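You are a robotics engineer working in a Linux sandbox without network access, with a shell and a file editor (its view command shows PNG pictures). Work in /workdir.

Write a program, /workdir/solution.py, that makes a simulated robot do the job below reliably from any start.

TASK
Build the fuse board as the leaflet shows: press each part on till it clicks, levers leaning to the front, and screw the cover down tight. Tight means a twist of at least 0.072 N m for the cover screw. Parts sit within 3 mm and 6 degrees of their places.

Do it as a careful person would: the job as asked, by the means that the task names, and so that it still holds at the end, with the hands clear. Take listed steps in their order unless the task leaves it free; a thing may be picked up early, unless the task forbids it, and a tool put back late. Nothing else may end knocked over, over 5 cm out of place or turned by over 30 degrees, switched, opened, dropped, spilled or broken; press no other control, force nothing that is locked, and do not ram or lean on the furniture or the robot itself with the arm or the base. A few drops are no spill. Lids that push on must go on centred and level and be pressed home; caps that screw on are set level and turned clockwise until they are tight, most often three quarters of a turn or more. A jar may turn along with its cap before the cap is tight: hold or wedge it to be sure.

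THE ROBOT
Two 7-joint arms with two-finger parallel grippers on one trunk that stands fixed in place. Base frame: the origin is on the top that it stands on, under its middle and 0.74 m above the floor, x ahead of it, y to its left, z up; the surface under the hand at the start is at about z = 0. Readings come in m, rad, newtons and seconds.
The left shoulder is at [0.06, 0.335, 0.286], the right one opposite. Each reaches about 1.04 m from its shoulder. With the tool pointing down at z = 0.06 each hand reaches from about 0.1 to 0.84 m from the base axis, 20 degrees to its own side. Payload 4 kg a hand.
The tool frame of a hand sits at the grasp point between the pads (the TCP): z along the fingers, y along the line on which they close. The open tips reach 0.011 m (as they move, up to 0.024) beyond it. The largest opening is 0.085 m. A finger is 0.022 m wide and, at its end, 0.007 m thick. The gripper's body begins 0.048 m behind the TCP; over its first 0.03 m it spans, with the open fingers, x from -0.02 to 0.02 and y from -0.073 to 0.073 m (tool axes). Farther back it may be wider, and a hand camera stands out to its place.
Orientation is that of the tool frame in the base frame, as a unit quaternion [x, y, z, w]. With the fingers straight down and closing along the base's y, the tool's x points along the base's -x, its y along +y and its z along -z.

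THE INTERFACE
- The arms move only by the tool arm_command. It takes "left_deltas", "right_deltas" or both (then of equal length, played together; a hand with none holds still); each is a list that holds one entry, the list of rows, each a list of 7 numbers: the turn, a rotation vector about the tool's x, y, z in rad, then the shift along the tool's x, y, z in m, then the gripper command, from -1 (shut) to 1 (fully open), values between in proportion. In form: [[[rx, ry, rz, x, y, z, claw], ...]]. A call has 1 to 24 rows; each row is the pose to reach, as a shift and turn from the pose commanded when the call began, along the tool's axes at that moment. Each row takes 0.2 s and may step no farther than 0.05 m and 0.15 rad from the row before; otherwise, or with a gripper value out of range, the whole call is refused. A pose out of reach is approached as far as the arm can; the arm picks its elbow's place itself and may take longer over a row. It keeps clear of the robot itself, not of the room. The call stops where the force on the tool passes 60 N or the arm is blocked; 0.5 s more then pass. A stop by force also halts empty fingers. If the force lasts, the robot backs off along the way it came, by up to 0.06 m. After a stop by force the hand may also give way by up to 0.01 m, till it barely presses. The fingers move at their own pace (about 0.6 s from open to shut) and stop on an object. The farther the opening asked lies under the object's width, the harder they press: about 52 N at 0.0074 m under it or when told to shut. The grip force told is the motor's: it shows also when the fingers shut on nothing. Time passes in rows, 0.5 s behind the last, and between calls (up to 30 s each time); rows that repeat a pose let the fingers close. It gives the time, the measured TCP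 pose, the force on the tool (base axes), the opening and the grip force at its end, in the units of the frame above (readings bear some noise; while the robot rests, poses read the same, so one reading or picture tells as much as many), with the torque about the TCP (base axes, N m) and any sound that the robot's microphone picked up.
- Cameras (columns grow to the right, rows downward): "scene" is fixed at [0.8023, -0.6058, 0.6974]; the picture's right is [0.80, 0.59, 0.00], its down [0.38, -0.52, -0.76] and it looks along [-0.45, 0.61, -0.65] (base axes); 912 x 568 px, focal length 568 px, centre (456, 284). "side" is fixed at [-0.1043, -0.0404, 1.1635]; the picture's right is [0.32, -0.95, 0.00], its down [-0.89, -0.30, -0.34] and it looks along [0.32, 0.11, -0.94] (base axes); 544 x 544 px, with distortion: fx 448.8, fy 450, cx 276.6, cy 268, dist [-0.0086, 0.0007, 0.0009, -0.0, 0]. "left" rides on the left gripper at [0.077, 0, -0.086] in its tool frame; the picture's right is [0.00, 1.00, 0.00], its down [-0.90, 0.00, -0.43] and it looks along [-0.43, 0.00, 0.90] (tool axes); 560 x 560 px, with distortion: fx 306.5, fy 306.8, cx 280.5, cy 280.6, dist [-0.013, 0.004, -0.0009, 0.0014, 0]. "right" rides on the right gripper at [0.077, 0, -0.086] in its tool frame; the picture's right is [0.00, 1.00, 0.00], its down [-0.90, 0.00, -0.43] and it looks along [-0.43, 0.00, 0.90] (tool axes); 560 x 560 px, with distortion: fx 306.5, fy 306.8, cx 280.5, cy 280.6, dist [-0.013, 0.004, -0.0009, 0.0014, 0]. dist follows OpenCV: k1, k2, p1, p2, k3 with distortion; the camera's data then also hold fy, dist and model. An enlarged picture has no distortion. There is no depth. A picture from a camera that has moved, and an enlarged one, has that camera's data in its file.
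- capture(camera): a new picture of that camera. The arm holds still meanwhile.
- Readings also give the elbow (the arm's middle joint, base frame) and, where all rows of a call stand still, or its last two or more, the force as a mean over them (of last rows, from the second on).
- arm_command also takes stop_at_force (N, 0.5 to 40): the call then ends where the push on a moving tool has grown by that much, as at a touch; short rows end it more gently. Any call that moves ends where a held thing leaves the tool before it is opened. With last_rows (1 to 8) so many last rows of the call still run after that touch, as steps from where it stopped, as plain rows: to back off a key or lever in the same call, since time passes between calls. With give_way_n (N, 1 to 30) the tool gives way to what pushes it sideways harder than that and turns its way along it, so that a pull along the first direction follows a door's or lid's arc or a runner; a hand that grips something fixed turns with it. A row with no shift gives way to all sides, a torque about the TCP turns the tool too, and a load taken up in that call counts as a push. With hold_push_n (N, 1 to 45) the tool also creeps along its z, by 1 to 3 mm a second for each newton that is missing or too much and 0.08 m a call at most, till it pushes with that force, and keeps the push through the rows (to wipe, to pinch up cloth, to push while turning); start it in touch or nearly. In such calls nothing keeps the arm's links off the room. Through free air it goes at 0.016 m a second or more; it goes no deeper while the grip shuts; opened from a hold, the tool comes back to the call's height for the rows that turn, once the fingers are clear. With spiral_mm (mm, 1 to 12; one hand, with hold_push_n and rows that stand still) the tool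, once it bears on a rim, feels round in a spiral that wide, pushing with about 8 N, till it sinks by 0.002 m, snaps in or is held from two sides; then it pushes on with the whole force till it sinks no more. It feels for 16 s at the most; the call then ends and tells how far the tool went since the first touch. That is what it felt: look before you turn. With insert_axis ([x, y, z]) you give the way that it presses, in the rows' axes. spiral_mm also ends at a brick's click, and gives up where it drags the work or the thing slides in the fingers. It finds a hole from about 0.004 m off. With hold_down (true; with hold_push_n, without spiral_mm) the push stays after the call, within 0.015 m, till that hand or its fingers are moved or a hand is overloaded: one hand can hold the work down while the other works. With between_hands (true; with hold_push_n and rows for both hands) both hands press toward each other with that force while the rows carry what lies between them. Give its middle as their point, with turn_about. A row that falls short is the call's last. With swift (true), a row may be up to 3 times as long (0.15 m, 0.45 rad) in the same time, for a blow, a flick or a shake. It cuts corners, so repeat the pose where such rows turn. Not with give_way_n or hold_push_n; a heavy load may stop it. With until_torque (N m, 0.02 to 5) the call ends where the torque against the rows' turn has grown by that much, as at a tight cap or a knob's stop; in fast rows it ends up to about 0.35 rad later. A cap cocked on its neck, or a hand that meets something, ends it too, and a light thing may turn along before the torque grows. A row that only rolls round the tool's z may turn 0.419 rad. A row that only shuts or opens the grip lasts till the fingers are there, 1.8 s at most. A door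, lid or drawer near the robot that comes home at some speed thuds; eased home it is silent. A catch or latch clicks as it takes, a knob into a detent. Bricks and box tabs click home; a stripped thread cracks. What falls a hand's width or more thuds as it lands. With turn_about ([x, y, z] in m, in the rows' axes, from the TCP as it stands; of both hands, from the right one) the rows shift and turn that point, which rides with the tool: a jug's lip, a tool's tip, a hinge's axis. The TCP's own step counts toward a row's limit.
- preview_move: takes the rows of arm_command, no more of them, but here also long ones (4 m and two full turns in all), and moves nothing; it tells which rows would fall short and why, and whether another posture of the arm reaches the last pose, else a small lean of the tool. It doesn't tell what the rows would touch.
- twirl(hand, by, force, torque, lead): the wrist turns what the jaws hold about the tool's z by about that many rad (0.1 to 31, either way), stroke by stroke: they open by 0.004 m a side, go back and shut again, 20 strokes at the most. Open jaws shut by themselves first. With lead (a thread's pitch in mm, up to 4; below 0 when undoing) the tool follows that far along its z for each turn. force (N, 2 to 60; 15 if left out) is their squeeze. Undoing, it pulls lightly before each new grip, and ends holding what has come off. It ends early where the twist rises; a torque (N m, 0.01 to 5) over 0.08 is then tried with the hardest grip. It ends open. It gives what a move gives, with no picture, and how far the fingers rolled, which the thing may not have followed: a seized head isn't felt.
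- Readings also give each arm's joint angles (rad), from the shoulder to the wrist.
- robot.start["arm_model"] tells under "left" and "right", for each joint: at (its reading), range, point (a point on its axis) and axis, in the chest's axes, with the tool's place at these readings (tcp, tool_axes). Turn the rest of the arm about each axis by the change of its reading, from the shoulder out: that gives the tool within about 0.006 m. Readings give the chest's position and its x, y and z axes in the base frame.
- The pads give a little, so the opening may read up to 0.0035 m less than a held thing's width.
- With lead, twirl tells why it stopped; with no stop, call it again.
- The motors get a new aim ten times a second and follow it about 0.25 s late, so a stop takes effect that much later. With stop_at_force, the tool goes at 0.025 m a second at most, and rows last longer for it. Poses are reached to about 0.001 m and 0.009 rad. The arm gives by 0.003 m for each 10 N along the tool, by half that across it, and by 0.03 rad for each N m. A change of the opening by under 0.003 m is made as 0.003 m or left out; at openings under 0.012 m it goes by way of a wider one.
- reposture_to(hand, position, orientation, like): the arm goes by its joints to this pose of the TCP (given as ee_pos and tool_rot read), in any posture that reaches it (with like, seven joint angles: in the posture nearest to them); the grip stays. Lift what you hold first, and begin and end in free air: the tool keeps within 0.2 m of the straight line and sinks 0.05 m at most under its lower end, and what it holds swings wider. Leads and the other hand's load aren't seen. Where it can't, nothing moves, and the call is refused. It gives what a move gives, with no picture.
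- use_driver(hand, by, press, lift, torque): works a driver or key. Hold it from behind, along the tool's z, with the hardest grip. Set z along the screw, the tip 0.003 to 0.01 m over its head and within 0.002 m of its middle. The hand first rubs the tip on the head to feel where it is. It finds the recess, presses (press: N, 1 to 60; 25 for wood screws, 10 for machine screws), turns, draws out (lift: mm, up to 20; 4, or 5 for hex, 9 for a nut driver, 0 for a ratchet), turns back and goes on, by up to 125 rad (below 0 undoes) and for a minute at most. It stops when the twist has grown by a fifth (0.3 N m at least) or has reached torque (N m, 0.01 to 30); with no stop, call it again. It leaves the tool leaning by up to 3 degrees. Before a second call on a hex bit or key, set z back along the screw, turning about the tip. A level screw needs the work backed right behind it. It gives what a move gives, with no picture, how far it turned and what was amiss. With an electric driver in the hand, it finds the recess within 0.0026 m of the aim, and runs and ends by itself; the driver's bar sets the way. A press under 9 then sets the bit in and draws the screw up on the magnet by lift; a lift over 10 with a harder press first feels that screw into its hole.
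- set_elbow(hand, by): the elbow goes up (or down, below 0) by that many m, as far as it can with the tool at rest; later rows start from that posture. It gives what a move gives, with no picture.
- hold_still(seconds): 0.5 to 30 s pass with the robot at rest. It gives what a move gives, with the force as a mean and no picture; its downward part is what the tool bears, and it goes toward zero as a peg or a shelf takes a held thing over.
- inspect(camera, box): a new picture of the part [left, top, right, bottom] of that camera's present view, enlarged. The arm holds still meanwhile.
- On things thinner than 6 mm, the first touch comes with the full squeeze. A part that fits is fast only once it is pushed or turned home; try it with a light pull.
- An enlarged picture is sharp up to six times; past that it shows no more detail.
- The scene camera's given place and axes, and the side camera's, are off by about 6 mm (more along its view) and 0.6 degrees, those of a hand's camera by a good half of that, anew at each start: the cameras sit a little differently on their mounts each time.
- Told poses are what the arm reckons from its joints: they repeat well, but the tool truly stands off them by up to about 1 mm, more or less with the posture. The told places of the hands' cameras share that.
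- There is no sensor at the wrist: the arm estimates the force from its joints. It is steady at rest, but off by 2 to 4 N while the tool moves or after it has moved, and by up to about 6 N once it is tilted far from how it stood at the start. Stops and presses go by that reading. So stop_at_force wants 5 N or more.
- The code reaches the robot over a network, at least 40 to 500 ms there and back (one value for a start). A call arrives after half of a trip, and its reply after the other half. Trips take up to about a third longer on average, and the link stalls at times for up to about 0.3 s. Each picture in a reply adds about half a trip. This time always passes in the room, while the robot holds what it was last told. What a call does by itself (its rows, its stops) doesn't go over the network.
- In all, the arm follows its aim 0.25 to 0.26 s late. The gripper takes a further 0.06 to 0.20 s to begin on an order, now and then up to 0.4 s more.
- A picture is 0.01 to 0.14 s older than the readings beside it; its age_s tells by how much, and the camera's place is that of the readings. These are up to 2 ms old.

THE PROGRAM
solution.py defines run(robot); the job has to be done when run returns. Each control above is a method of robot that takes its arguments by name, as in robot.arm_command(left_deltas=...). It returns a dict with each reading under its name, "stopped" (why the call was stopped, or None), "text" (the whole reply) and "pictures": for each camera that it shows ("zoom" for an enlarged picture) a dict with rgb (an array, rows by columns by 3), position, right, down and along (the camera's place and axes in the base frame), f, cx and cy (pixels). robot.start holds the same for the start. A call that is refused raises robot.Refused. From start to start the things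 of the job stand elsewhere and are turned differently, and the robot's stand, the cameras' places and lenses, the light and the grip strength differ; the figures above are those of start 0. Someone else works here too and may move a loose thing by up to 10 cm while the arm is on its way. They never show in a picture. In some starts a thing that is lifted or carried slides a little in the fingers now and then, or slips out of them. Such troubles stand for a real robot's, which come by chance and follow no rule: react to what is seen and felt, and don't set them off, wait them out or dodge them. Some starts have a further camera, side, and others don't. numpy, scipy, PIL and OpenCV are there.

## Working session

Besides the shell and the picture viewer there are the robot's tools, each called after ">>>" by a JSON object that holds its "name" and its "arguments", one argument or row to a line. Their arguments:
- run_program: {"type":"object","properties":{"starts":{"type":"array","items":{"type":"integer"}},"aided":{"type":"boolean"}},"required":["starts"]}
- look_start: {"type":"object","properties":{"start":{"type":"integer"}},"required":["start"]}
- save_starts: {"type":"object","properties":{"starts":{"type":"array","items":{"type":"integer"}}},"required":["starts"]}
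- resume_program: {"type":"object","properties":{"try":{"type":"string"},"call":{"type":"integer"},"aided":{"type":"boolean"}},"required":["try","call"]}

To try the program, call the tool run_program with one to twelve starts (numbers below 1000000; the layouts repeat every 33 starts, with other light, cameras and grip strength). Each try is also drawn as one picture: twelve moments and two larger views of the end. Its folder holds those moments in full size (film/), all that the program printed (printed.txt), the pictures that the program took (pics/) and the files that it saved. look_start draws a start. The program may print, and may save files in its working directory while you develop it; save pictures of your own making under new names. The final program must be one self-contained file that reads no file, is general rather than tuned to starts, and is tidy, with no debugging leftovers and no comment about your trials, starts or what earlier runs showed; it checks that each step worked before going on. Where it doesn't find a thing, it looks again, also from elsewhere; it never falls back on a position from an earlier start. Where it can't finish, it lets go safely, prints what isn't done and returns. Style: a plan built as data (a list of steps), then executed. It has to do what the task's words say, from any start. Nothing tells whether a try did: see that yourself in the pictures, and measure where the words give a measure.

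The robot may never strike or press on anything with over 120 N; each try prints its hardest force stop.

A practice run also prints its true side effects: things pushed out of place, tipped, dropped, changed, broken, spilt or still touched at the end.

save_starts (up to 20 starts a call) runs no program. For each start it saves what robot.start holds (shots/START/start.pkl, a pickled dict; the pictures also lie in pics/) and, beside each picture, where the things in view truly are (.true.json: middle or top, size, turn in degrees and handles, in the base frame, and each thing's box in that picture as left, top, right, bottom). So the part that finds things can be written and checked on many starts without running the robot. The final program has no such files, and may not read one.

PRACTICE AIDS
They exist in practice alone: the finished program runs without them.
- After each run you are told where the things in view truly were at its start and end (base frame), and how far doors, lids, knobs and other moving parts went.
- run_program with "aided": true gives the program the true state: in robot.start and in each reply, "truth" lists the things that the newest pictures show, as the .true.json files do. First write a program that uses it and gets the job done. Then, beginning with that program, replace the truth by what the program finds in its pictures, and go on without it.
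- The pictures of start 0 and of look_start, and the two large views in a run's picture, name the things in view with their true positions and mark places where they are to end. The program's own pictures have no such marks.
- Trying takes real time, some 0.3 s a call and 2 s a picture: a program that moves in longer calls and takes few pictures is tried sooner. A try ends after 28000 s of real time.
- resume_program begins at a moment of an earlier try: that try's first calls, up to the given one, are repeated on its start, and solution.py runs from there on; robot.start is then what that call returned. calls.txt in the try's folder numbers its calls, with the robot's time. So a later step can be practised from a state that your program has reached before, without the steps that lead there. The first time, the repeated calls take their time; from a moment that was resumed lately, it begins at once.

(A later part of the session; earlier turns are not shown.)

```bash
cd /workdir && cat src/k_fitter.py src/z_plan.py
```

```text
# ---------------------------------------------------------------- the steps of the job

HARDEST_PUSH = 52                   # newtons
TWIST = 0.3                         # N m to which the screws are done up: well over the noise of the reading
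DRIVER_PUSH = 12                    # newtons
STROKE, STROKES = 270 * DEG, 14     # of the screwdriver
UNWIND = 3 * DEG                    # by which it is turned back to free its tip
RECESS = 3 * MM                     # how deep that goes into a head
SEATED = 3.5 * MM                   # how far above its place the cover may be felt or seen to sit
HEAD = np.array([0, 0, 20 * MM])    # the top of a screw
SCREW_DEPTH = 13                    # mm by which a screw sinks into its hole before it is turned


class Landing:
    """Guides a thing to its berth under the eyes of both hands, measuring it against a fixed anchor."""

    def __init__(self, hands, thing, berth, anchor, span=0.11):
        self.hands, self.scout, self.thing, self.berth, self.anchor, self.span = hands, hands.scout, thing, berth, anchor, span
        thing.sockets = berth.poses[:1] if thing.part else ()
        self.arm, self.target = hands.bring(thing, berth)
        foot = thing.shape.skin[thing.shape.skin[:, 2] < 0.051]
        self.marks = foot[::len(foot) // 40]
        self.helper = hands.pilot.watch(self.arm, self.target, apply(self.target, self.marks))
        self.tool, self.top, self.resting = self.target @ self.arm.grip.pose, self.arm.pose[2, 3], self.arm.force

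    @property
    def height(self):
        """Of the thing above its place."""
        return self.arm.pose[2, 3] - self.tool[2, 3]

    def leave(self):
        self.arm.rise(max(self.top - self.arm.pose[2, 3], 0))

    def back_out(self, reason):
        self.leave()
        raise Snag(f"the {self.thing.name} {reason}")

    def views(self, *arms):
        here, there = (apply(T, self.marks.mean(0)) for T in (self.thing.pose, self.target))
        return [self.scout.look(arm, (here + there) / 2, self.span + np.linalg.norm(here - there) / 2) for arm in arms if arm]

    def locate(self):
        """Finds where the held thing is, and so where the tool has to go. Gives the thing's pose."""
        if not self.arm.grips(self.arm.grip):
            self.back_out("is no longer held as it was")
        whole, _ = self.hands.see_load(self.arm)
        own = self.views(self.arm) if self.anchor.small else [whole]
        seen = self.scout.gauge(self.arm, own + self.views(self.helper), self.anchor)
        self.tool = self.target @ inv(seen.pose) @ self.arm.pose
        return seen.pose

    def descend(self):
        """Takes the thing along its way, and holds it exactly at the last point of that."""
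        arm, way = self.arm, self.berth.way
        self.locate()
        if not self.hands.planner.docking(arm, self.thing, arm.grip, replace(self.berth, poses=[self.target])):
            self.back_out("has slid in the fingers")
        arm.go(pose(way[0]) @ self.tool)
        arm.trim(pose(way[0]) @ self.tool, self.resting)
        arm.heard = ""
        for offset in way[1:]:
            if arm.feel(pose(offset) @ self.tool, TOUCH):
                self.back_out(f"met something {self.height / MM:.0f} mm above its place")
        self.align()

    def align(self):
        arm, offset = self.arm, pose(self.berth.way[-1])
        for _ in range(3):
            errors = np.abs(apply(self.locate(), self.marks) - apply(offset @ self.target, self.marks)).max(0)
            if errors.max() > 9 * MM:
                self.back_out("has slid in the fingers")
            if np.all(errors < (0.6 * MM, 0.6 * MM, 2 * MM)) or arm.jostled(self.resting):
                break
            arm.play([offset @ self.tool])
            arm.trim(offset @ self.tool, self.resting)

    def touch(self, force=7):
        """Goes straight down till it touches, or is a little under the place."""
        self.arm.feel(raised(self.arm.pose, -self.height - 5 * MM), force, 1.5 * MM)

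    def press(self):
        """Pushes straight down, ever harder, till there is a click. Tells whether there was one."""
        arm = self.arm
        self.touch()
        arm.trim(raised(self.tool, self.height), self.resting)
        for push in range(15, 2 * HARDEST_PUSH, 7):
            if "snap" in arm.heard or arm.force[2] - self.resting[2] > HARDEST_PUSH:
                break
            arm.bear(min(push, HARDEST_PUSH + 6), self.resting, self.tool[:3, 3])
        arm.ease(self.resting)
        return "snap" in arm.heard

    def release(self):
        self.arm.ease(self.resting)
        self.hands.let_go(self.arm, self.arm.grip.width + SLACK, self.target)
        self.thing.loose, self.thing.seen = False, None

    def check_seat(self):
        thing, views = self.thing, self.views(self.arm, self.helper)
        seen = best_fit(thing.shape, thing.pose, views, pose(thing.middle), PLACE_SPREAD, steps(z=(0, 4, 8)), ())
        if (apply(seen.pose, self.marks) - apply(self.target, self.marks))[:, 2].max() > SEATED:
            thing.pose = seen.pose
            raise Snag(f"the {thing.name} doesn't sit in its place")


class Winder:
    """Turns a screw with the driver that a hand holds to its head."""

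    def __init__(self, arm, screw, top):
        self.arm, self.screw, self.top = arm, screw, top
        self.start, self.twists, self.seats = arm.load.pose, [], []

    @property
    def tip(self):
        return self.arm.load.pose[:3, 3]

    @property
    def head(self):
        return apply(self.screw.pose, HEAD)

    @property
    def twist(self):
        """On the tool, over what has been usual."""
        return self.arm.torque[2] - np.median(self.twists)

    def push(self, rows):
        self.arm.step([np.eye(4)] * rows, hold_push_n=DRIVER_PUSH)

    def tight(self):
        """Whether two readings show enough of a twist."""
        if self.twist < TWIST:
            return False
        self.push(2)
        return self.twist > 0.8 * TWIST

    def stroke(self):
        """Presses the tip into the head and turns. Tells how far, and whether the screw is then tight."""
        arm, track = self.arm, []
        self.push(7)
        for angle in np.arange(9) * STROKE / 9:
            track.append((angle, self.tip))
            self.twists.append(arm.torque[2])
            stopped = arm.roll(STROKE / 9, hold_push_n=DRIVER_PUSH)
            if stopped or not arm.grips(arm.grip) or np.linalg.norm(self.tip[:2] - self.start[:2, 3]) > 4.5 * MM:
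                raise Snag(f"the screwdriver has slid off the {self.screw.name}")
            self.screw.pose = raised(self.screw.pose, np.clip(self.tip[2] + RECESS, self.top + 2 * MM, self.head[2]) - self.head[2])
            if tight := self.tight():
                break
        deepest = min(tip[2] for _, tip in self.seats + track)
        self.seats += [(turned, tip) for turned, tip in track if tip[2] < deepest + 1.2 * MM]
        return angle + STROKE / 9, tight

    def recess(self):
        """Where the tip has to be as a stroke begins. Held a little off its axis, it seems to go round a small circle in the recess."""
        terms = np.array([(1, np.exp(-1j * angle)) for angle, _ in self.seats] + [(0, 0.7)])
        place = np.linalg.lstsq(terms, np.array([complex(*tip[:2]) for _, tip in self.seats] + [0]), rcond=None)[0].sum()
        return np.array([place.real, place.imag, self.head[2] - RECESS])

    def swing_back(self, angle):
        """Draws the tip out, turns back, and holds it over the recess again."""
        arm, place = self.arm, self.recess() + 2 * RECESS * self.start[:3, 2]
        arm.step([pose(height * MM * self.start[:3, 2] @ arm.pose[:3, :3]) for height in (6, 12)])
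        if self.tip[2] < place[2] - MM:
            arm.rise(place[2] - self.tip[2])
        for _ in range(2):
            arm.roll(-angle / 2)
        arm.play([pose(place, self.start[:3, :3]) @ arm.grip.pose])
        for _ in range(3):
            if np.linalg.norm((place - self.tip)[:2]) > 0.35 * MM:
                arm.play([pose(place - self.tip) @ arm.pose])

    def wind(self):
        """Turns till the screw is tight, and gives the twist. While its head stands high, it has to be so at two strokes."""
        was_tight = False
        for _ in range(STROKES):
            (angle, tight), twist = self.stroke(), self.twist
            self.arm.roll(-UNWIND)
            if tight and (was_tight or self.head[2] < self.top + 6.5 * MM):
                return twist
            self.swing_back(angle - UNWIND)
            was_tight = tight
        raise Snag(f"the {self.screw.name} doesn't get tight")


class Fitter:
    def __init__(self, robot, things):
        self.things = {thing.name: thing for thing in things}
        self.arms, self.box = [Arm(robot, "left"), Arm(robot, "right")], self.things["box"]
        self.screws = [thing for thing in things if thing.name.endswith("screw")]
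        self.planner = Planner(self.arms, self.box, things, [(shape, np.eye(4)) for shape in mast_shapes()])
        self.pilot = Pilot(self.planner)
        self.scout = Scout(self.planner, self.pilot)
        self.hands = Hands(self.planner, self.pilot, self.scout)

    def berth(self, place, way, twins=(UPRIGHT,), lean=17 * DEG, frame=None):
        """A berth from a place and a way in, given in mm in the frame of the box or in another one."""
        frame = self.box.pose if frame is None else frame
        return Berth([frame @ pose(np.multiply(place, MM)) @ twin for twin in twins], np.multiply(way, MM) @ self.box.pose[:3, :3].T, lean)

    def survey(self):
        self.scout.survey()

    def press_on(self, name, place, way, twins=(UPRIGHT,)):
        landing = Landing(self.hands, self.things[name], self.berth(place, way, twins), self.box)
        landing.descend()
        if not landing.press():
            landing.locate()
            if not landing.press():
                landing.leave()
                self.hands.check_load(landing.arm)
                self.hands.put_aside(landing.arm)
                raise Snag(f"the {name} didn't click")
        landing.release()

    def put_on_cover(self, name, place, way):
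        landing = Landing(self.hands, self.things[name], self.berth(place, way, lean=35 * DEG), self.box, span=0.19)
        landing.descend()
        landing.touch(TOUCH)
        if SEATED / 2 < landing.height < 3 * SEATED:        # caught on an edge
            landing.arm.seek(TOUCH, 2.5)
        if landing.height > SEATED:
            landing.back_out(f"met something {landing.height / MM:.0f} mm above its place")
        landing.release()
        landing.check_seat()

    def set_screw(self, hole, way):
        """Takes whichever screw is the readiest. One that has slipped into the hole stays there."""
        hole = self.box.pose @ pose(np.multiply(hole, MM))
        seat = raised(hole, -SCREW_DEPTH * MM)
        screw = max((each for each in self.screws if each.loose),
                    key=lambda each: (np.allclose(each.pose, seat), bool(self.hands.holder(each)), round(each.pose[2, 2])))
        screw.sockets = (screw.sockets[0], seat)
        if not np.allclose(screw.pose, seat):
            self.insert(screw, hole, seat, way)
        screw.loose = False

    def insert(self, screw, hole, seat, way):
        if screw.pose[2, 2] < -0.99:        # on its head, it may be taken from any side
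            sides = (at for at in screw.pose @ ROUND if any(self.planner.holds(screw, at, self.planner.everyway(screw))))
            screw.pose = next(sides, screw.pose)
        berth = self.berth((0, 0, 4 - SCREW_DEPTH), way, ROUND, 47 * DEG, hole)
        arm, target = self.hands.bring(screw, berth)
        error, support = self.scout.centre(arm, disc_shape(3.4), hole)
        tool = (error if support > 0.6 else UPRIGHT) @ target @ arm.grip.pose
        arm.go(pose(berth.way[-1]) @ tool)
        arm.seek(8, 6)
        if arm.pose[2, 3] > tool[2, 3] + 2.5 * MM or not arm.grips(arm.grip):
            arm.rise(berth.way[0][2])
            raise Snag(f"the {screw.name} doesn't go into its hole")
        self.hands.let_go(arm, arm.grip.width + SLACK, seat)
        if not self.scout.stands(screw, seat, arm):
            raise Snag(f"the {screw.name} isn't seen in its hole")

    def over_head(self, screw, driver, way):
        """The most upright berth in which the driver can turn a screw; if possible, in the hand that has it."""
        head, holder = apply(screw.pose, HEAD), self.hands.holder(driver)
        leaning = [[pose(head) @ turn(unit(np.cross(Z, arm.chain.shoulder - head)) * lean * DEG) @ spun
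                    for arm in self.arms[:2 if lean else 1] for spun in ROUND] for lean in (0, 3, 6, 9, 11.5)]
        berths = [Berth(poses, np.multiply(way, MM), 17 * DEG, STROKE + 0.2, spares) for poses, spares in itertools.pairwise(leaning)]
        kept = (berth for berth in berths if holder and self.planner.docking(holder, driver, holder.grip, berth))
        for berth in itertools.chain(kept, (berth for berth in berths if self.planner.finishers(driver, berth))):
            return berth
        raise Stuck(f"the {screw.name} is out of the screwdriver's reach")

    def tighten(self, hole, way):
        hole, driver = apply(self.box.pose, np.multiply(hole, MM)), self.things["screwdriver"]
        screw = min(self.screws, key=lambda each: np.linalg.norm(each.middle - hole))
        landing = Landing(self.hands, driver, self.over_head(screw, driver, way), screw, span=0.04)
        landing.descend()
        self.pilot.park(self.planner.other(landing.arm))
        landing.touch(5)
        try:
            twist = Winder(landing.arm, screw, COVER_TOP * MM).wind()
        finally:
            landing.leave()
        print(f"  tight at {twist:.2f} N m")

    def put_back(self, name):
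        tool = self.things[name]
        places = tool.home @ np.array([shift(y=aside * MM) for aside in (0, -8, 8, -16, 16)])
        place = places[np.argmax(tool.shape.clearance(places, self.planner.bodies(tool), 0.07))]
        self.hands.set_down(*self.hands.bring(tool, Berth([place], np.array([HOVER * Z]), 66 * DEG)))

    def withdraw(self):
        for arm in self.arms:
            self.pilot.park(arm)

    def give_up(self):
        """Sets down what the hands hold and takes them away, as far as that can be done."""
        for action in (self.hands.put_aside, self.hands.lay_down, lambda arm: self.hands.sink(arm, raised(arm.pose, -arm.pose[2, 3]))):
            for arm in self.arms:
                with suppress(Snag, Stuck):
                    if arm.load:
                        action(arm)
        for arm in self.arms:
            with suppress(Snag):
                self.pilot.park(arm)


# ---------------------------------------------------------------- the plan

MODULES = {"isolator": "red", "surge module": "orange", "earth leakage trip": "black", "purple breaker": "purple",
           "blue breaker": "blue", "grey breaker": "grey", "yellow breaker": "yellow", "green breaker": "green", "blank": "dark"}
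HOLES = {"left": (-SCREW_X, 0, COVER_TOP), "right": (SCREW_X, 0, COVER_TOP)}
INTO_TRAY = [(0, 0, 60), (0, 0, 10)]
ONTO_RAIL = [(-5, 0, 92), (-5, 0, 30), (-0.2, 0, 25), (0, 0, 11)]
TRIES = 10


def make_things():
    holder = Thing("screw holder", holder_shape((-HOLDER_X, HOLDER_X)), [UPRIGHT], bulk=holder_shape(), loose=False, part=False)
    return [Thing("box", box_shape(), [UPRIGHT], loose=False),
            holder, screw("first screw", holder, -HOLDER_X), screw("second screw", holder, HOLDER_X),
            Thing("leaflet", leaflet_shape(), [shift(y=-95 * MM)], bulk=leaflet_bulk(), loose=False, part=False),
            *itertools.starmap(module, MODULES.items()), bar("green bar", "green"), bar("blue bar", "blue"), busbar(), cover(), driver()]


def make_plan():
    """The steps in the leaflet's order: a label, what to do, and with what. Places are in mm in the frame of the box."""
    plan = [("find everything", Fitter.survey, {})]
    plan += [(f"press on the {name}", Fitter.press_on, dict(name=name, place=(x, TRAY_Y, 30.5), way=INTO_TRAY, twins=[UPRIGHT, HALF_TURN]))
             for name, x in (("green bar", -TRAY_X), ("blue bar", TRAY_X))]
    plan += [(f"press on the {name}", Fitter.press_on, dict(name=name, place=(SLOTS[colour][0], RAIL_Y, 9), way=ONTO_RAIL))
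             for name, colour in MODULES.items()]
    plan += [("press on the busbar", Fitter.press_on, dict(name="busbar", place=(-27, -52, 51.5), way=[(0, 0, 50), (0, 0, 12)])),
             ("put on the cover", Fitter.put_on_cover, dict(name="cover", place=(0, 0, 40), way=[(0, 0, 62), (0, 0, 38)]))]
    plan += [(f"set a screw in the {side} hole", Fitter.set_screw, dict(hole=hole, way=[(0, 0, 40), (0, 0, 12)]))
             for side, hole in HOLES.items()]
    plan += [(f"tighten the screw on the {side}", Fitter.tighten, dict(hole=hole, way=[(0, 0, 28), (0, 0, 9)]))
             for side, hole in HOLES.items()]
    return plan + [("put the screwdriver back", Fitter.put_back, dict(name="screwdriver")), ("take the hands away", Fitter.withdraw, {})]


def carry_out(fitter, action, arguments):
    """Does one step, taking it up again after each snag."""
    fitter.planner.care, fitter.planner.padding = 1.0, PADDING
    for arm in fitter.arms:
        arm.errand, arm.shunned = None, []
    for attempt in range(TRIES):
        try:
            if attempt:
                fitter.hands.take_stock()
            return action(fitter, **arguments)
        except Snag as snag:
            print(f"  {snag}")
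    raise Stuck("it went wrong too often")


def run(robot):
    fitter, plan = Fitter(robot, make_things()), make_plan()
    for index, (label, action, arguments) in enumerate(plan):
        print(label)
        try:
            carry_out(fitter, action, arguments)
        except Exception as reason:
            fitter.give_up()
            print(f"Stopped: {reason}. Not done: {'; '.join(step[0] for step in plan[index:])}.")
            return
    print("The fuse board is built.")
```

```bash
cd /workdir && time python tools/dbgdrag.py
```

```text
[[ 59.97 330.02]
 [ 59.98 335.44]
 [ 59.94 341.76]
 [ 60.   335.45]
 [ 59.94 329.  ]
 [ 60.02 328.8 ]
 [ 60.01 328.71]]
[ 32.  33.  31.  24.  16.   5.  -6. -19. -28. -29. -29. -29. -29. -29. -29. -29. -29. -28. -20.  -9.   3.  14.  23.  28.]
[48.3  12.94  0.  ]
0 0 [115.78 343.4   14.6 ]  -57  -58  -43  -56  -54  -56  -58  -57  -55  -56  -54  -47
0 20 [115.78 343.4   14.6 ]  -23  -26  -25  -33  -32  -27  -55  -49  -25  -33  -32  -20
0 40 [115.78 343.4   14.6 ]  -11  -12  -12  -11  -12  -12  -11  -12  -12  -11  -12  -12
0 55 [115.78 343.4   14.6 ]  -10  -10   -9   -9  -10  -10  -10  -10   -9   -9  -10  -10
-0.9 0 [123.79 295.47  14.6 ]  -41  -40  -46  -41  -57  -56  -56  -40  -46  -36  -43  -42
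-0.9 20 [123.79 295.47  14.6 ]  -15  -12  -25  -24  -14  -48  -47  -21  -25  -24   -8  -16
-0.9 40 [123.79 295.47  14.6 ]   -7   -8   -9  -15  -11   -9   -4   -8   -9  -15  -11   -9
-0.9 55 [123.79 295.47  14.6 ]  -12   -9  -12  -15  -15   -8   -8   -9  -12  -15  -15  -13
0.9 0 [107.76 391.34  14.6 ]  -27  -48  -46  -33  -48  -49  -49  -59  -58  -57  -48  -49
0.9 20 [107.76 391.34  14.6 ]  -10  -12  -13  -11  -21  -21  -25  -44  -36  -11  -21  -21
0.9 40 [107.76 391.34  14.6 ]    4X    5X    5X    4X    3X    4X    4X    0    5X    4X    3X    4X
0.9 55 [107.76 391.34  14.6 ]   -2   -1    7X    6X    7X    8X    7X    6X    7X    6X    7X    1
real	0m3.317s
user	0m2.827s
sys	0m0.221s
```

```bash
cd /workdir && cp src/g_planner.py tmp/g_planner_drag.py && cp src/j_hands.py tmp/j_hands_drag.py && cp tmp/src_069/g_planner.py src/g_planner.py && cp tmp/src_069/j_hands.py src/j_hands.py && cp tmp/src_069/e_things.py src/e_things.py && diff -r src tmp/src_069; cat tools/devrun.py; cat tools/restf.py; cat tools/summ.py
```

```text
diff -r src/d_vision_search.py tmp/src_069/d_vision_search.py
64,65c64,66
<             if mask.any():
<                 core = np.random.default_rng(0).permutation(np.flatnonzero(inward >= min(2, np.quantile(inward[inward > 0], 0.95))))[:16]
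---
>             core = np.flatnonzero(inward >= max(min(2, inward.max()), 0.5))
>             if len(core):
>                 core = np.random.default_rng(0).permutation(core)[:16]
diff -r src/f_arm.py tmp/src_069/f_arm.py
106,110c106
<     def jostled(self, resting):
<         """Whether something pushes the tool from the side."""
<         return np.linalg.norm((self.force - resting)[:2]) > 5
< 
<     def trim(self, goal, resting):
---
>     def trim(self, goal):
111a108
>         resting = self.force
113c110
<             if np.abs(self.pose - goal)[:2, 3].max() > 0.35 * MM and not self.jostled(resting):
---
>             if np.abs(self.pose - goal)[:2, 3].max() > 0.35 * MM and np.linalg.norm(self.force - resting) < 5:
diff -r src/k_fitter.py tmp/src_069/k_fitter.py
61c61
<         arm.trim(pose(way[0]) @ self.tool, self.resting)
---
>         arm.trim(pose(way[0]) @ self.tool)
74c74
<             if np.all(errors < (0.6 * MM, 0.6 * MM, 2 * MM)) or arm.jostled(self.resting):
---
>             if np.all(errors < (0.6 * MM, 0.6 * MM, 2 * MM)):
77c77,78
<             arm.trim(offset @ self.tool, self.resting)
---
>             arm.trim(offset @ self.tool)
>         self.resting = arm.force
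87c88
<         arm.trim(raised(self.tool, self.height), self.resting)
---
>         arm.trim(raised(self.tool, self.height))
221,222d221
<         if SEATED / 2 < landing.height < 3 * SEATED:        # caught on an edge
<             landing.arm.seek(TOUCH, 2.5)


# ================================================================ development harness
import pickle as _pk, time as _tm, os as _os, sys as _sys, traceback as _tb, builtins as _bi, resource as _rs
_CFG = eval(open('/workdir/tmp/cfg.txt').read())
_LOG = open('trace.txt', 'w'); _ST = dict(calls=0, t=0.0, pic=None, truth={}, fitter=None); _VIEWS = []
np.set_printoptions(precision=1, suppress=True, linewidth=200)
def _t(*a): _bi.print(f"[{_ST['calls']} {_ST['t']:.0f}s]", *a, file=_LOG, flush=True)
def print(*a):
    _t('##', *a)
    if _CFG.get('echo'): _bi.print(*a)
class _Spy:
    def __init__(s, r): s.r, s.Refused, s.start = r, r.Refused, r.start
    def __getattr__(s, n):
        def f(**k):
            _ST['calls'] += 1
            if _ST['calls'] > _CFG.get('maxcalls', 1e9): raise ZeroDivisionError('maxcalls')
            o = getattr(s.r, n)(**k); _ST['t'] = o.get('time_s', _ST['t'])
            for t in o.get('truth') or []: _ST['truth'][t['name']] = t
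            side = k.get('hand') or k.get('camera') or ('left' if 'left_deltas' in k else 'right')
            if side not in ('left', 'right'): return o
            _ST.setdefault('tz', []).append(o.get(side + '_wrist_torque', [0] * 3)[2])
            rows = k.get(side + '_deltas', [[]])[0]
            extra = [l for l in o['text'].split('\n') if not l.startswith(('left_', 'right_', 'chest', 'time_s', 'left j', 'right j'))]
            if n not in ('capture', 'inspect'):
                _t(' ', side[0], n.replace('arm_command', 'mv'), len(rows), {a: b for a, b in k.items() if a not in ('left_deltas', 'right_deltas', 'hand', 'position', 'orientation', 'like')} or '',
                   np.array(o[side + '_ee_pos']) * 1000, 'F', np.array(o[side + '_ft_force']), 'op %.1f' % (o[side + '_opening'] * 1000), 'g', o[side + '_gripper_force'], *(['Tz %.2f' % o[side + '_wrist_torque'][2]] if 'hold_push_n' in k else []),
                   *(['q', np.array(o[side + '_joint angles'])] if len(rows) > 6 and not k.get('stop_at_force') or not rows else []), *extra)
            return o
        return f
def _wrap(cls, name, after):
    old = getattr(cls, name)
    def new(self, *a, **k):
        t = _tm.process_time(); r = old(self, *a, **k); after(self, r, _tm.process_time() - t, *a, **k); return r
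    setattr(cls, name, new)
def _state(f):
    return dict(things={t.name: (t.pose, t.loose, t.seen and (t.seen.grade, next(i for i, x in enumerate(t.templates) if x is t.seen.template), t.seen.shown), t.nest is not None, t.home, t.sockets) for t in f.planner.things},
                arms=[(a.mount.copy(), a.load and a.load.name, a.grip and vars(a.grip), a.claw, a.pose, a.q, a.opening) for a in f.arms], bench=f.planner.bench,
                fix=[(s.vertices, T) for s, T in f.planner.fixtures[2:]], calls=_ST['calls'], extra={k: v for k, v in vars(f).items() if isinstance(v, (dict, set)) and k != 'things'})
def _restore(f, S):
    for t in f.planner.things:
        t.pose, t.loose, s, nest, t.home, t.sockets = S['things'][t.name]; t.nest = t.nest if nest else None
        t.seen = s and Sighting(s[0], t.pose, t.templates[s[1]], s[2])
    for a, (m, load, grip, claw, *_) in zip(f.arms, S['arms']):
        a.mount[:] = m; a.claw = claw; a.load = load and f.things[load]; a.grip = grip and Grip(**grip)
    f.planner.bench = S['bench']; f.planner.fixtures += [(Shape([('', v)]), T) for v, T in S['fix']]; _ST['calls'] = S['calls']; vars(f).update(S.get('extra', {}))
def _looked(self, v, dt, arm, *a, **k):
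    _t('  look', arm.side, len(_VIEWS)); _VIEWS.append(0)
    pic = dict(v.picture, rgb=cv2.imencode('.png', v.picture['rgb'])[1])
    _pk.dump(dict(pic=pic, side=arm.side, state=_state(_ST['fitter']), truth=dict(_ST['truth'])), open('views/%03d.pkl' % (len(_VIEWS) - 1), 'wb'))
def _found(self, r, dt, things, *a, **k): _t('  find %.1fs' % dt, *[f"{t.name}:{t.seen.grade:.2f}@{t.middle * 1000}" if t in r else t.name + ':NONE' for t in things])
def _sensed(self, r, dt, arm, *a, **k):
    near = min(arm.load.grips, key=lambda g: np.dot(gap(g.pose, arm.grip.pose), (1, .03))); D = inv(near.pose @ shift(z=.02)) @ arm.grip.pose @ shift(z=.02)
    _t('  in hand %.1fs' % dt, arm.load.name, 'support %.2f' % r, D[:3, 3] * 1000, rotvec(D) / DEG)
_wrap(Scout, 'look', _looked); _wrap(Scout, 'find', _found); _wrap(Scout, 'sense_load', _sensed)
_wrap(Scout, 'anchor', lambda s, r, dt, v, t: _ST.setdefault('anch', []).append('None' if r is None else str((apply(r, t.middle) - t.middle) @ t.pose[:3, :3] * 1000)))
_oldinit = Landing.__init__
def _init(self, *a, **k): _ST['L'] = self; _oldinit(self, *a, **k); _t('  helper', self.helper and (self.helper.side, (self.helper.pose[:3, 2] @ self.target[:3, :3]).round(1)))
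Landing.__init__ = _init
def _gauged(s, r, dt, holder, views, anchor):
    thing = holder.load
    T = _ST['L'].target if 'L' in _ST else thing.pose; B = s.box.pose[:3, :3]; tr = _ST['truth'].get(_TN.get(thing.name, thing.name))
    _t('  gauge' if holder else '## seat', '%.2f' % r.support, (r.pose - T)[:3, 3] @ B * 1000, rotvec(r.pose @ inv(T)) @ B / DEG, 'anch', *_ST.pop('anch', []),
       *(['true', (tr['centre'] - apply(T, thing.shape.middle)) @ B * 1000] if tr else []))
_TN = {'green bar': 'green terminal bar', 'blue bar': 'blue terminal bar', 'isolator': 'main isolator', 'blank': 'blank module', 'cover': 'fuse board cover', 'screwdriver': 'green screwdriver'}
_wrap(Scout, 'gauge', _gauged)
def _seated(s, r, dt):
    B = s.scout.box.pose[:3, :3]; tr = _ST['truth'].get('fuse board cover')
    _t('## seat', (s.thing.pose - s.target)[:3, 3] @ B * 1000, rotvec(s.thing.pose @ inv(s.target)) @ B / DEG, *(['true', (tr['centre'] - apply(s.target, s.thing.shape.middle)) @ B * 1000] if tr else []))
_wrap(Landing, 'check_seat', _seated)
_wrap(Landing, 'touch', lambda s, r, dt, *a: _t('## touched' if s.thing.name == 'cover' else '  touched', '%.1f' % (s.height * 1000)))
_wrap(Scout, 'sight', lambda s, r, dt, t, v, sp, *a: sp[2] == 0 and _t('  sight', t.name, '%.2f' % r.support))
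_wrap(Scout, 'sits', lambda s, r, dt, t, at: _t('## sits', t.name, r, *([(t.pose - at)[:3, 3] @ s.box.pose[:3, :3] * 1000, rotvec(t.pose @ inv(at)) @ s.box.pose[:3, :3] / DEG] if r else [])))
_wrap(Scout, 'centre', lambda s, r, dt, *a: _t('  centre', r[0][:3, 3] * 1000, '%.2f' % r[1]))
_wrap(Winder, 'stroke', lambda s, r, dt, *a: _t('  stroke %.0f' % (r[0] / DEG), r[1], 'seats', len(s.seats), 'tip', (s.tip - s.head) * 1000, 'head', round((s.head[2] - s.top) * 1000, 1), 'recess', (s.recess() - s.head)[:2] * 1000))
_wrap(Winder, 'push', lambda s, r, dt, n: n > 2 and _t('  landed', (s.tip - s.head) * 1000))
_wrap(Winder, 'wind', lambda s, r, dt, *a: _t('## wound', len(s.twists), 'max %.2f' % (max(_ST['tz'][-4:]) - np.median(s.twists))))
_wrap(Scout, 'calibrate', lambda s, r, dt, *a: _t('  cal', s.box.pose[:2, 3] * 1000, *[a.mount * 1000 for a in s.planner.arms]))
_wrap(Planner, 'route', lambda s, r, dt, *a: (r is None or dt > 1.5) and _t('  route %.1fs' % dt, 'NONE' if r is None else len(r)))
_wrap(Hands, 'approach', lambda s, r, dt, *a: _t('  approach %.1fs' % dt, r and (r[0].side, r[1].width, round(r[1].cost, 2), round(math.degrees(math.acos(min(1, -r[0].pose[2, 2])))))))
_DROP = dict(_CFG.get('drop', {}))
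def _drop(arm):
    name = arm.load.name; _DROP[name] -= 1
    if _ST['start'] in _CFG.get('aside', ()):
        pl = _ST['fitter'].planner; rng = np.random.default_rng(_ST['start'] + _ST['calls'])
        for _ in range(30):
            goal = shift(*rng.normal(0, 0.06, 2), 0.03) @ arm.pose
            if gap(goal, arm.pose)[0] > 0.06 and _ST['fitter'].pilot.drive(arm, goal): break
    if _ST['start'] in _CFG.get('near', ()):
        rng = np.random.default_rng(_ST['start'] + _ST['calls']); a = rng.uniform(0, 6.28); r = rng.uniform(0.003, 0.010)
        arm.play([shift(r * math.cos(a), r * math.sin(a), 0) @ arm.pose])
    arm.set_claw(arm.opening + 8); arm.set_claw(0)
    raise Snag(f'INJECTED drop of {name}')
_oldcheck = Hands.check_load
def _check(self, arm):
    if _DROP.get(arm.load.name, 0) > 0 and _sys._getframe(1).f_code.co_name == (lambda d: d.get(_ST['start'], 'pick') if isinstance(d, dict) else d)(_CFG.get('dropat', 'pick')): _drop(arm)
    return _oldcheck(self, arm)
Hands.check_load = _check
_FALL = {}
class _Fell(Exception): pass
_olddescend = Landing.descend
def _descend(self):
    if not _FALL:
        _FALL.update({'_': 0}, **_CFG.get('fall', {}).get(_ST['start'], {}))
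    h = _FALL.pop(self.thing.name, None)
    if h is None: return _olddescend(self)
    arm, way, name = self.arm, self.berth.way, self.thing.name
    self.locate(); arm.go(pose(way[0]) @ self.tool); arm.trim(pose(way[0]) @ self.tool, self.resting)
    off = np.array([np.interp(h * MM, [0, *way[::-1, 2]], [0, *way[::-1, k]]) for k in range(3)])
    for o in [*(w for w in way[1:] if w[2] > h * MM), off]: arm.feel(pose(o) @ self.tool, TOUCH)
    arm.heard = ''; arm.set_claw(arm.opening + 3.5); arm.play([arm.pose] * 2); arm.set_claw(0); self.leave()
    for a in (arm, self.helper):
        if a: self.scout.look(a)
    B = self.scout.box.pose[:3, :3]; tr = _ST['truth'].get(_TN.get(name, name))
    _t('## FELL', name, h, 'op %.1f' % arm.opening, repr(arm.heard), 'view', len(_VIEWS) - 1, *([(tr['centre'] - apply(self.target, self.thing.shape.middle)) @ B * 1000, {k: v for k, v in tr.items() if 'turn' in k or 'size' in k}] if tr else []))
    if _CFG.get('recover'): raise Snag(f'INJECTED fall of {name}')
    arm.hold(None, None); arm.set_claw(40); self.thing.pose, self.thing.loose, self.thing.seen = self.target, False, None
    raise _Fell()
Landing.descend = _descend
def _carry(*a):
    with suppress(_Fell): carry_out(*a)
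def run(robot):
    _os.makedirs('views', exist_ok=True); t0 = _tm.time(); spy = _Spy(robot); first = 0; start = _ST['start'] = int(_os.getcwd().split('start')[-1])
    if 'resume' in _CFG:
        d, first = _CFG['resume']; spy.start = {**_pk.load(open(f'/workdir/runs/{d}/start.pkl', 'rb')), **{k: v for k, v in robot.start.items() if k != 'pictures'}}
    _pk.dump(_pk.load(open(f'/workdir/runs/{d}/start.pkl', 'rb')) if first else dict(robot.start), open('start.pkl', 'wb'))
    f = _ST['fitter'] = Fitter(spy, make_things()); plan = make_plan(); snags = 0
    if first:
        o = _pk.load(open('start.pkl', 'rb'))
        for a in f.arms: a.camera = Arm(type('R', (), dict(start=o)), a.side).camera
        _restore(f, _pk.load(open(f'/workdir/runs/{d}/state{first}.pkl', 'rb')))
    try:
        if 'exp' in _CFG: return experiment(f, robot)
        if 'lost' in _CFG:
            t = f.things[_CFG['lost'][0]]; t.pose = shift(*_CFG['lost'][1]); t.sockets = ()
            for a in f.arms: a.claw = a.opening
            f.scout.search(t); t.sockets = (shift(.225, .342, .006),)
        for i, (label, action, arguments) in enumerate(plan):
            if i < first: continue
            _pk.dump(_state(f), open(f'state{i}.pkl', 'wb'))
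            if i not in _CFG.get('steps', range(99)): continue
            if i >= _CFG.get('until', 99): break
            print('STEP', i, label); _carry(f, action, arguments)
        _t('## END')
    except Stuck as e:
        _t('## STUCK', e); _bi.print('STUCK', e)
        if hasattr(f, 'give_up'): f.give_up()
    except Exception: _t('## CRASH', _tb.format_exc()); _bi.print('CRASH')
    _t('## cpu %.0f wall %.0f mem %d' % (_tm.process_time(), _tm.time() - t0, _rs.getrusage(0).ru_maxrss // 1024))
import sys,re,glob,numpy as np
rows=[]
for p in sys.argv[1:]:
  for d in sorted(glob.glob(f'/workdir/runs/{p}*/trace.txt')):
    txt=open(d).read()
    for m in re.finditer(r'## STEP (\d+) press[^\n]*\n(.*?)(?=## STEP|\Z)',txt,re.S):
        L=m.group(2).split('\n'); k=int(m.group(1))
        h=[i for i,l in enumerate(L) if ' helper ' in l]
        if not h or any('##' in l and 'STEP' not in l for l in L[h[-1]:-1]): continue
        L2=L[h[-1]:]
        F=lambda l:np.array(re.search(r'F \[(.*?)\]',l).group(1).split(),float)
        mv=[(i,l) for i,l in enumerate(L2) if re.search(r' [lr] mv ',l)]
        if not mv: continue
        side=mv[-1][1].split(' mv ')[0][-1]
        try:
            arr=[l for l in L[:h[-1]] if f' {side} mv ' in l][-1]
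            j=next(i for i,(n,l) in enumerate(mv) if "stop_at_force': 9" in l)
            t=next(i for i,(n,l) in enumerate(mv) if "stop_at_force': 7" in l)
            rel=next(l for n,l in mv[t:] if ' mv 2 ' in l and 'stop' not in l)
            e=[l for n,l in mv].index(rel)
        except Exception as ex: continue
        w=max(i for i in range(j,t) if "stop_at_force': 9" in mv[i][1])
        rows.append((d.split('/')[-2],k,F(arr),F(mv[j-1][1]),F(mv[j][1]),F(mv[w][1]),F(mv[t-1][1]),F(mv[e-1][1]),F(rel)))
A=np.array([r[2:] for r in rows]); print(len(A))
for i,n in enumerate(('arrival','top trimmed','first feel','last feel','align end','before release')):
    D=A[:,i]-A[:,-1]; lat=np.linalg.norm(D[:,:2],axis=1)
    print(n,'lat pct50/90/99',np.percentile(lat,[50,90,99]).round(1),'z mean/sd',D[:,2].mean().round(1),D[:,2].std().round(1))
D=A[:,4]-A[:,-1]; lat=np.linalg.norm(D[:,:2],axis=1); K=np.array([r[1] for r in rows])
print('align-end lateral >6 by step',{k:(int((lat[K==k]>6).sum()),int((K==k).sum())) for k in sorted(set(K))})
D=A[:,5]-A[:,-1]; lat=np.linalg.norm(D[:,:2],axis=1)
print('before-release lateral >6 by step',{k:(int((lat[K==k]>6).sum()),int((K==k).sum())) for k in sorted(set(K))})
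import sys,glob,re
for d in sorted(glob.glob(f'/workdir/runs/{sys.argv[1]}*'),key=lambda d:(d.split('_')[0],int(d.split('start')[1]))):
    out=[];step=''
    for l in open(d+'/trace.txt'):
        m=re.match(r'\[(\d+) (\d+)s\] ## (.*)',l)
        if not m: continue
        t=m.group(3).strip()
        if t.startswith('STEP'): step=t.split()[1]; continue
        if t.startswith('clicked True'): continue
        if t.startswith('seat'):
            v=[float(x) for x in re.findall(r'-?\d+\.?\d*',t)]
            if '-v' not in sys.argv and max(map(abs,v[1:7]))<0.9 and v[0]>0.55: continue
            t=re.sub(r' +',' ',re.sub('anch.*?(true|$)',' T',t))
        out.append(f"{step}@{m.group(1)}:{t}" if not t.startswith(('END','cpu')) else t+(f' {m.group(2)}s' if t=='END' else ''))
    print(d.split('/')[-1],' | '.join(out))
```

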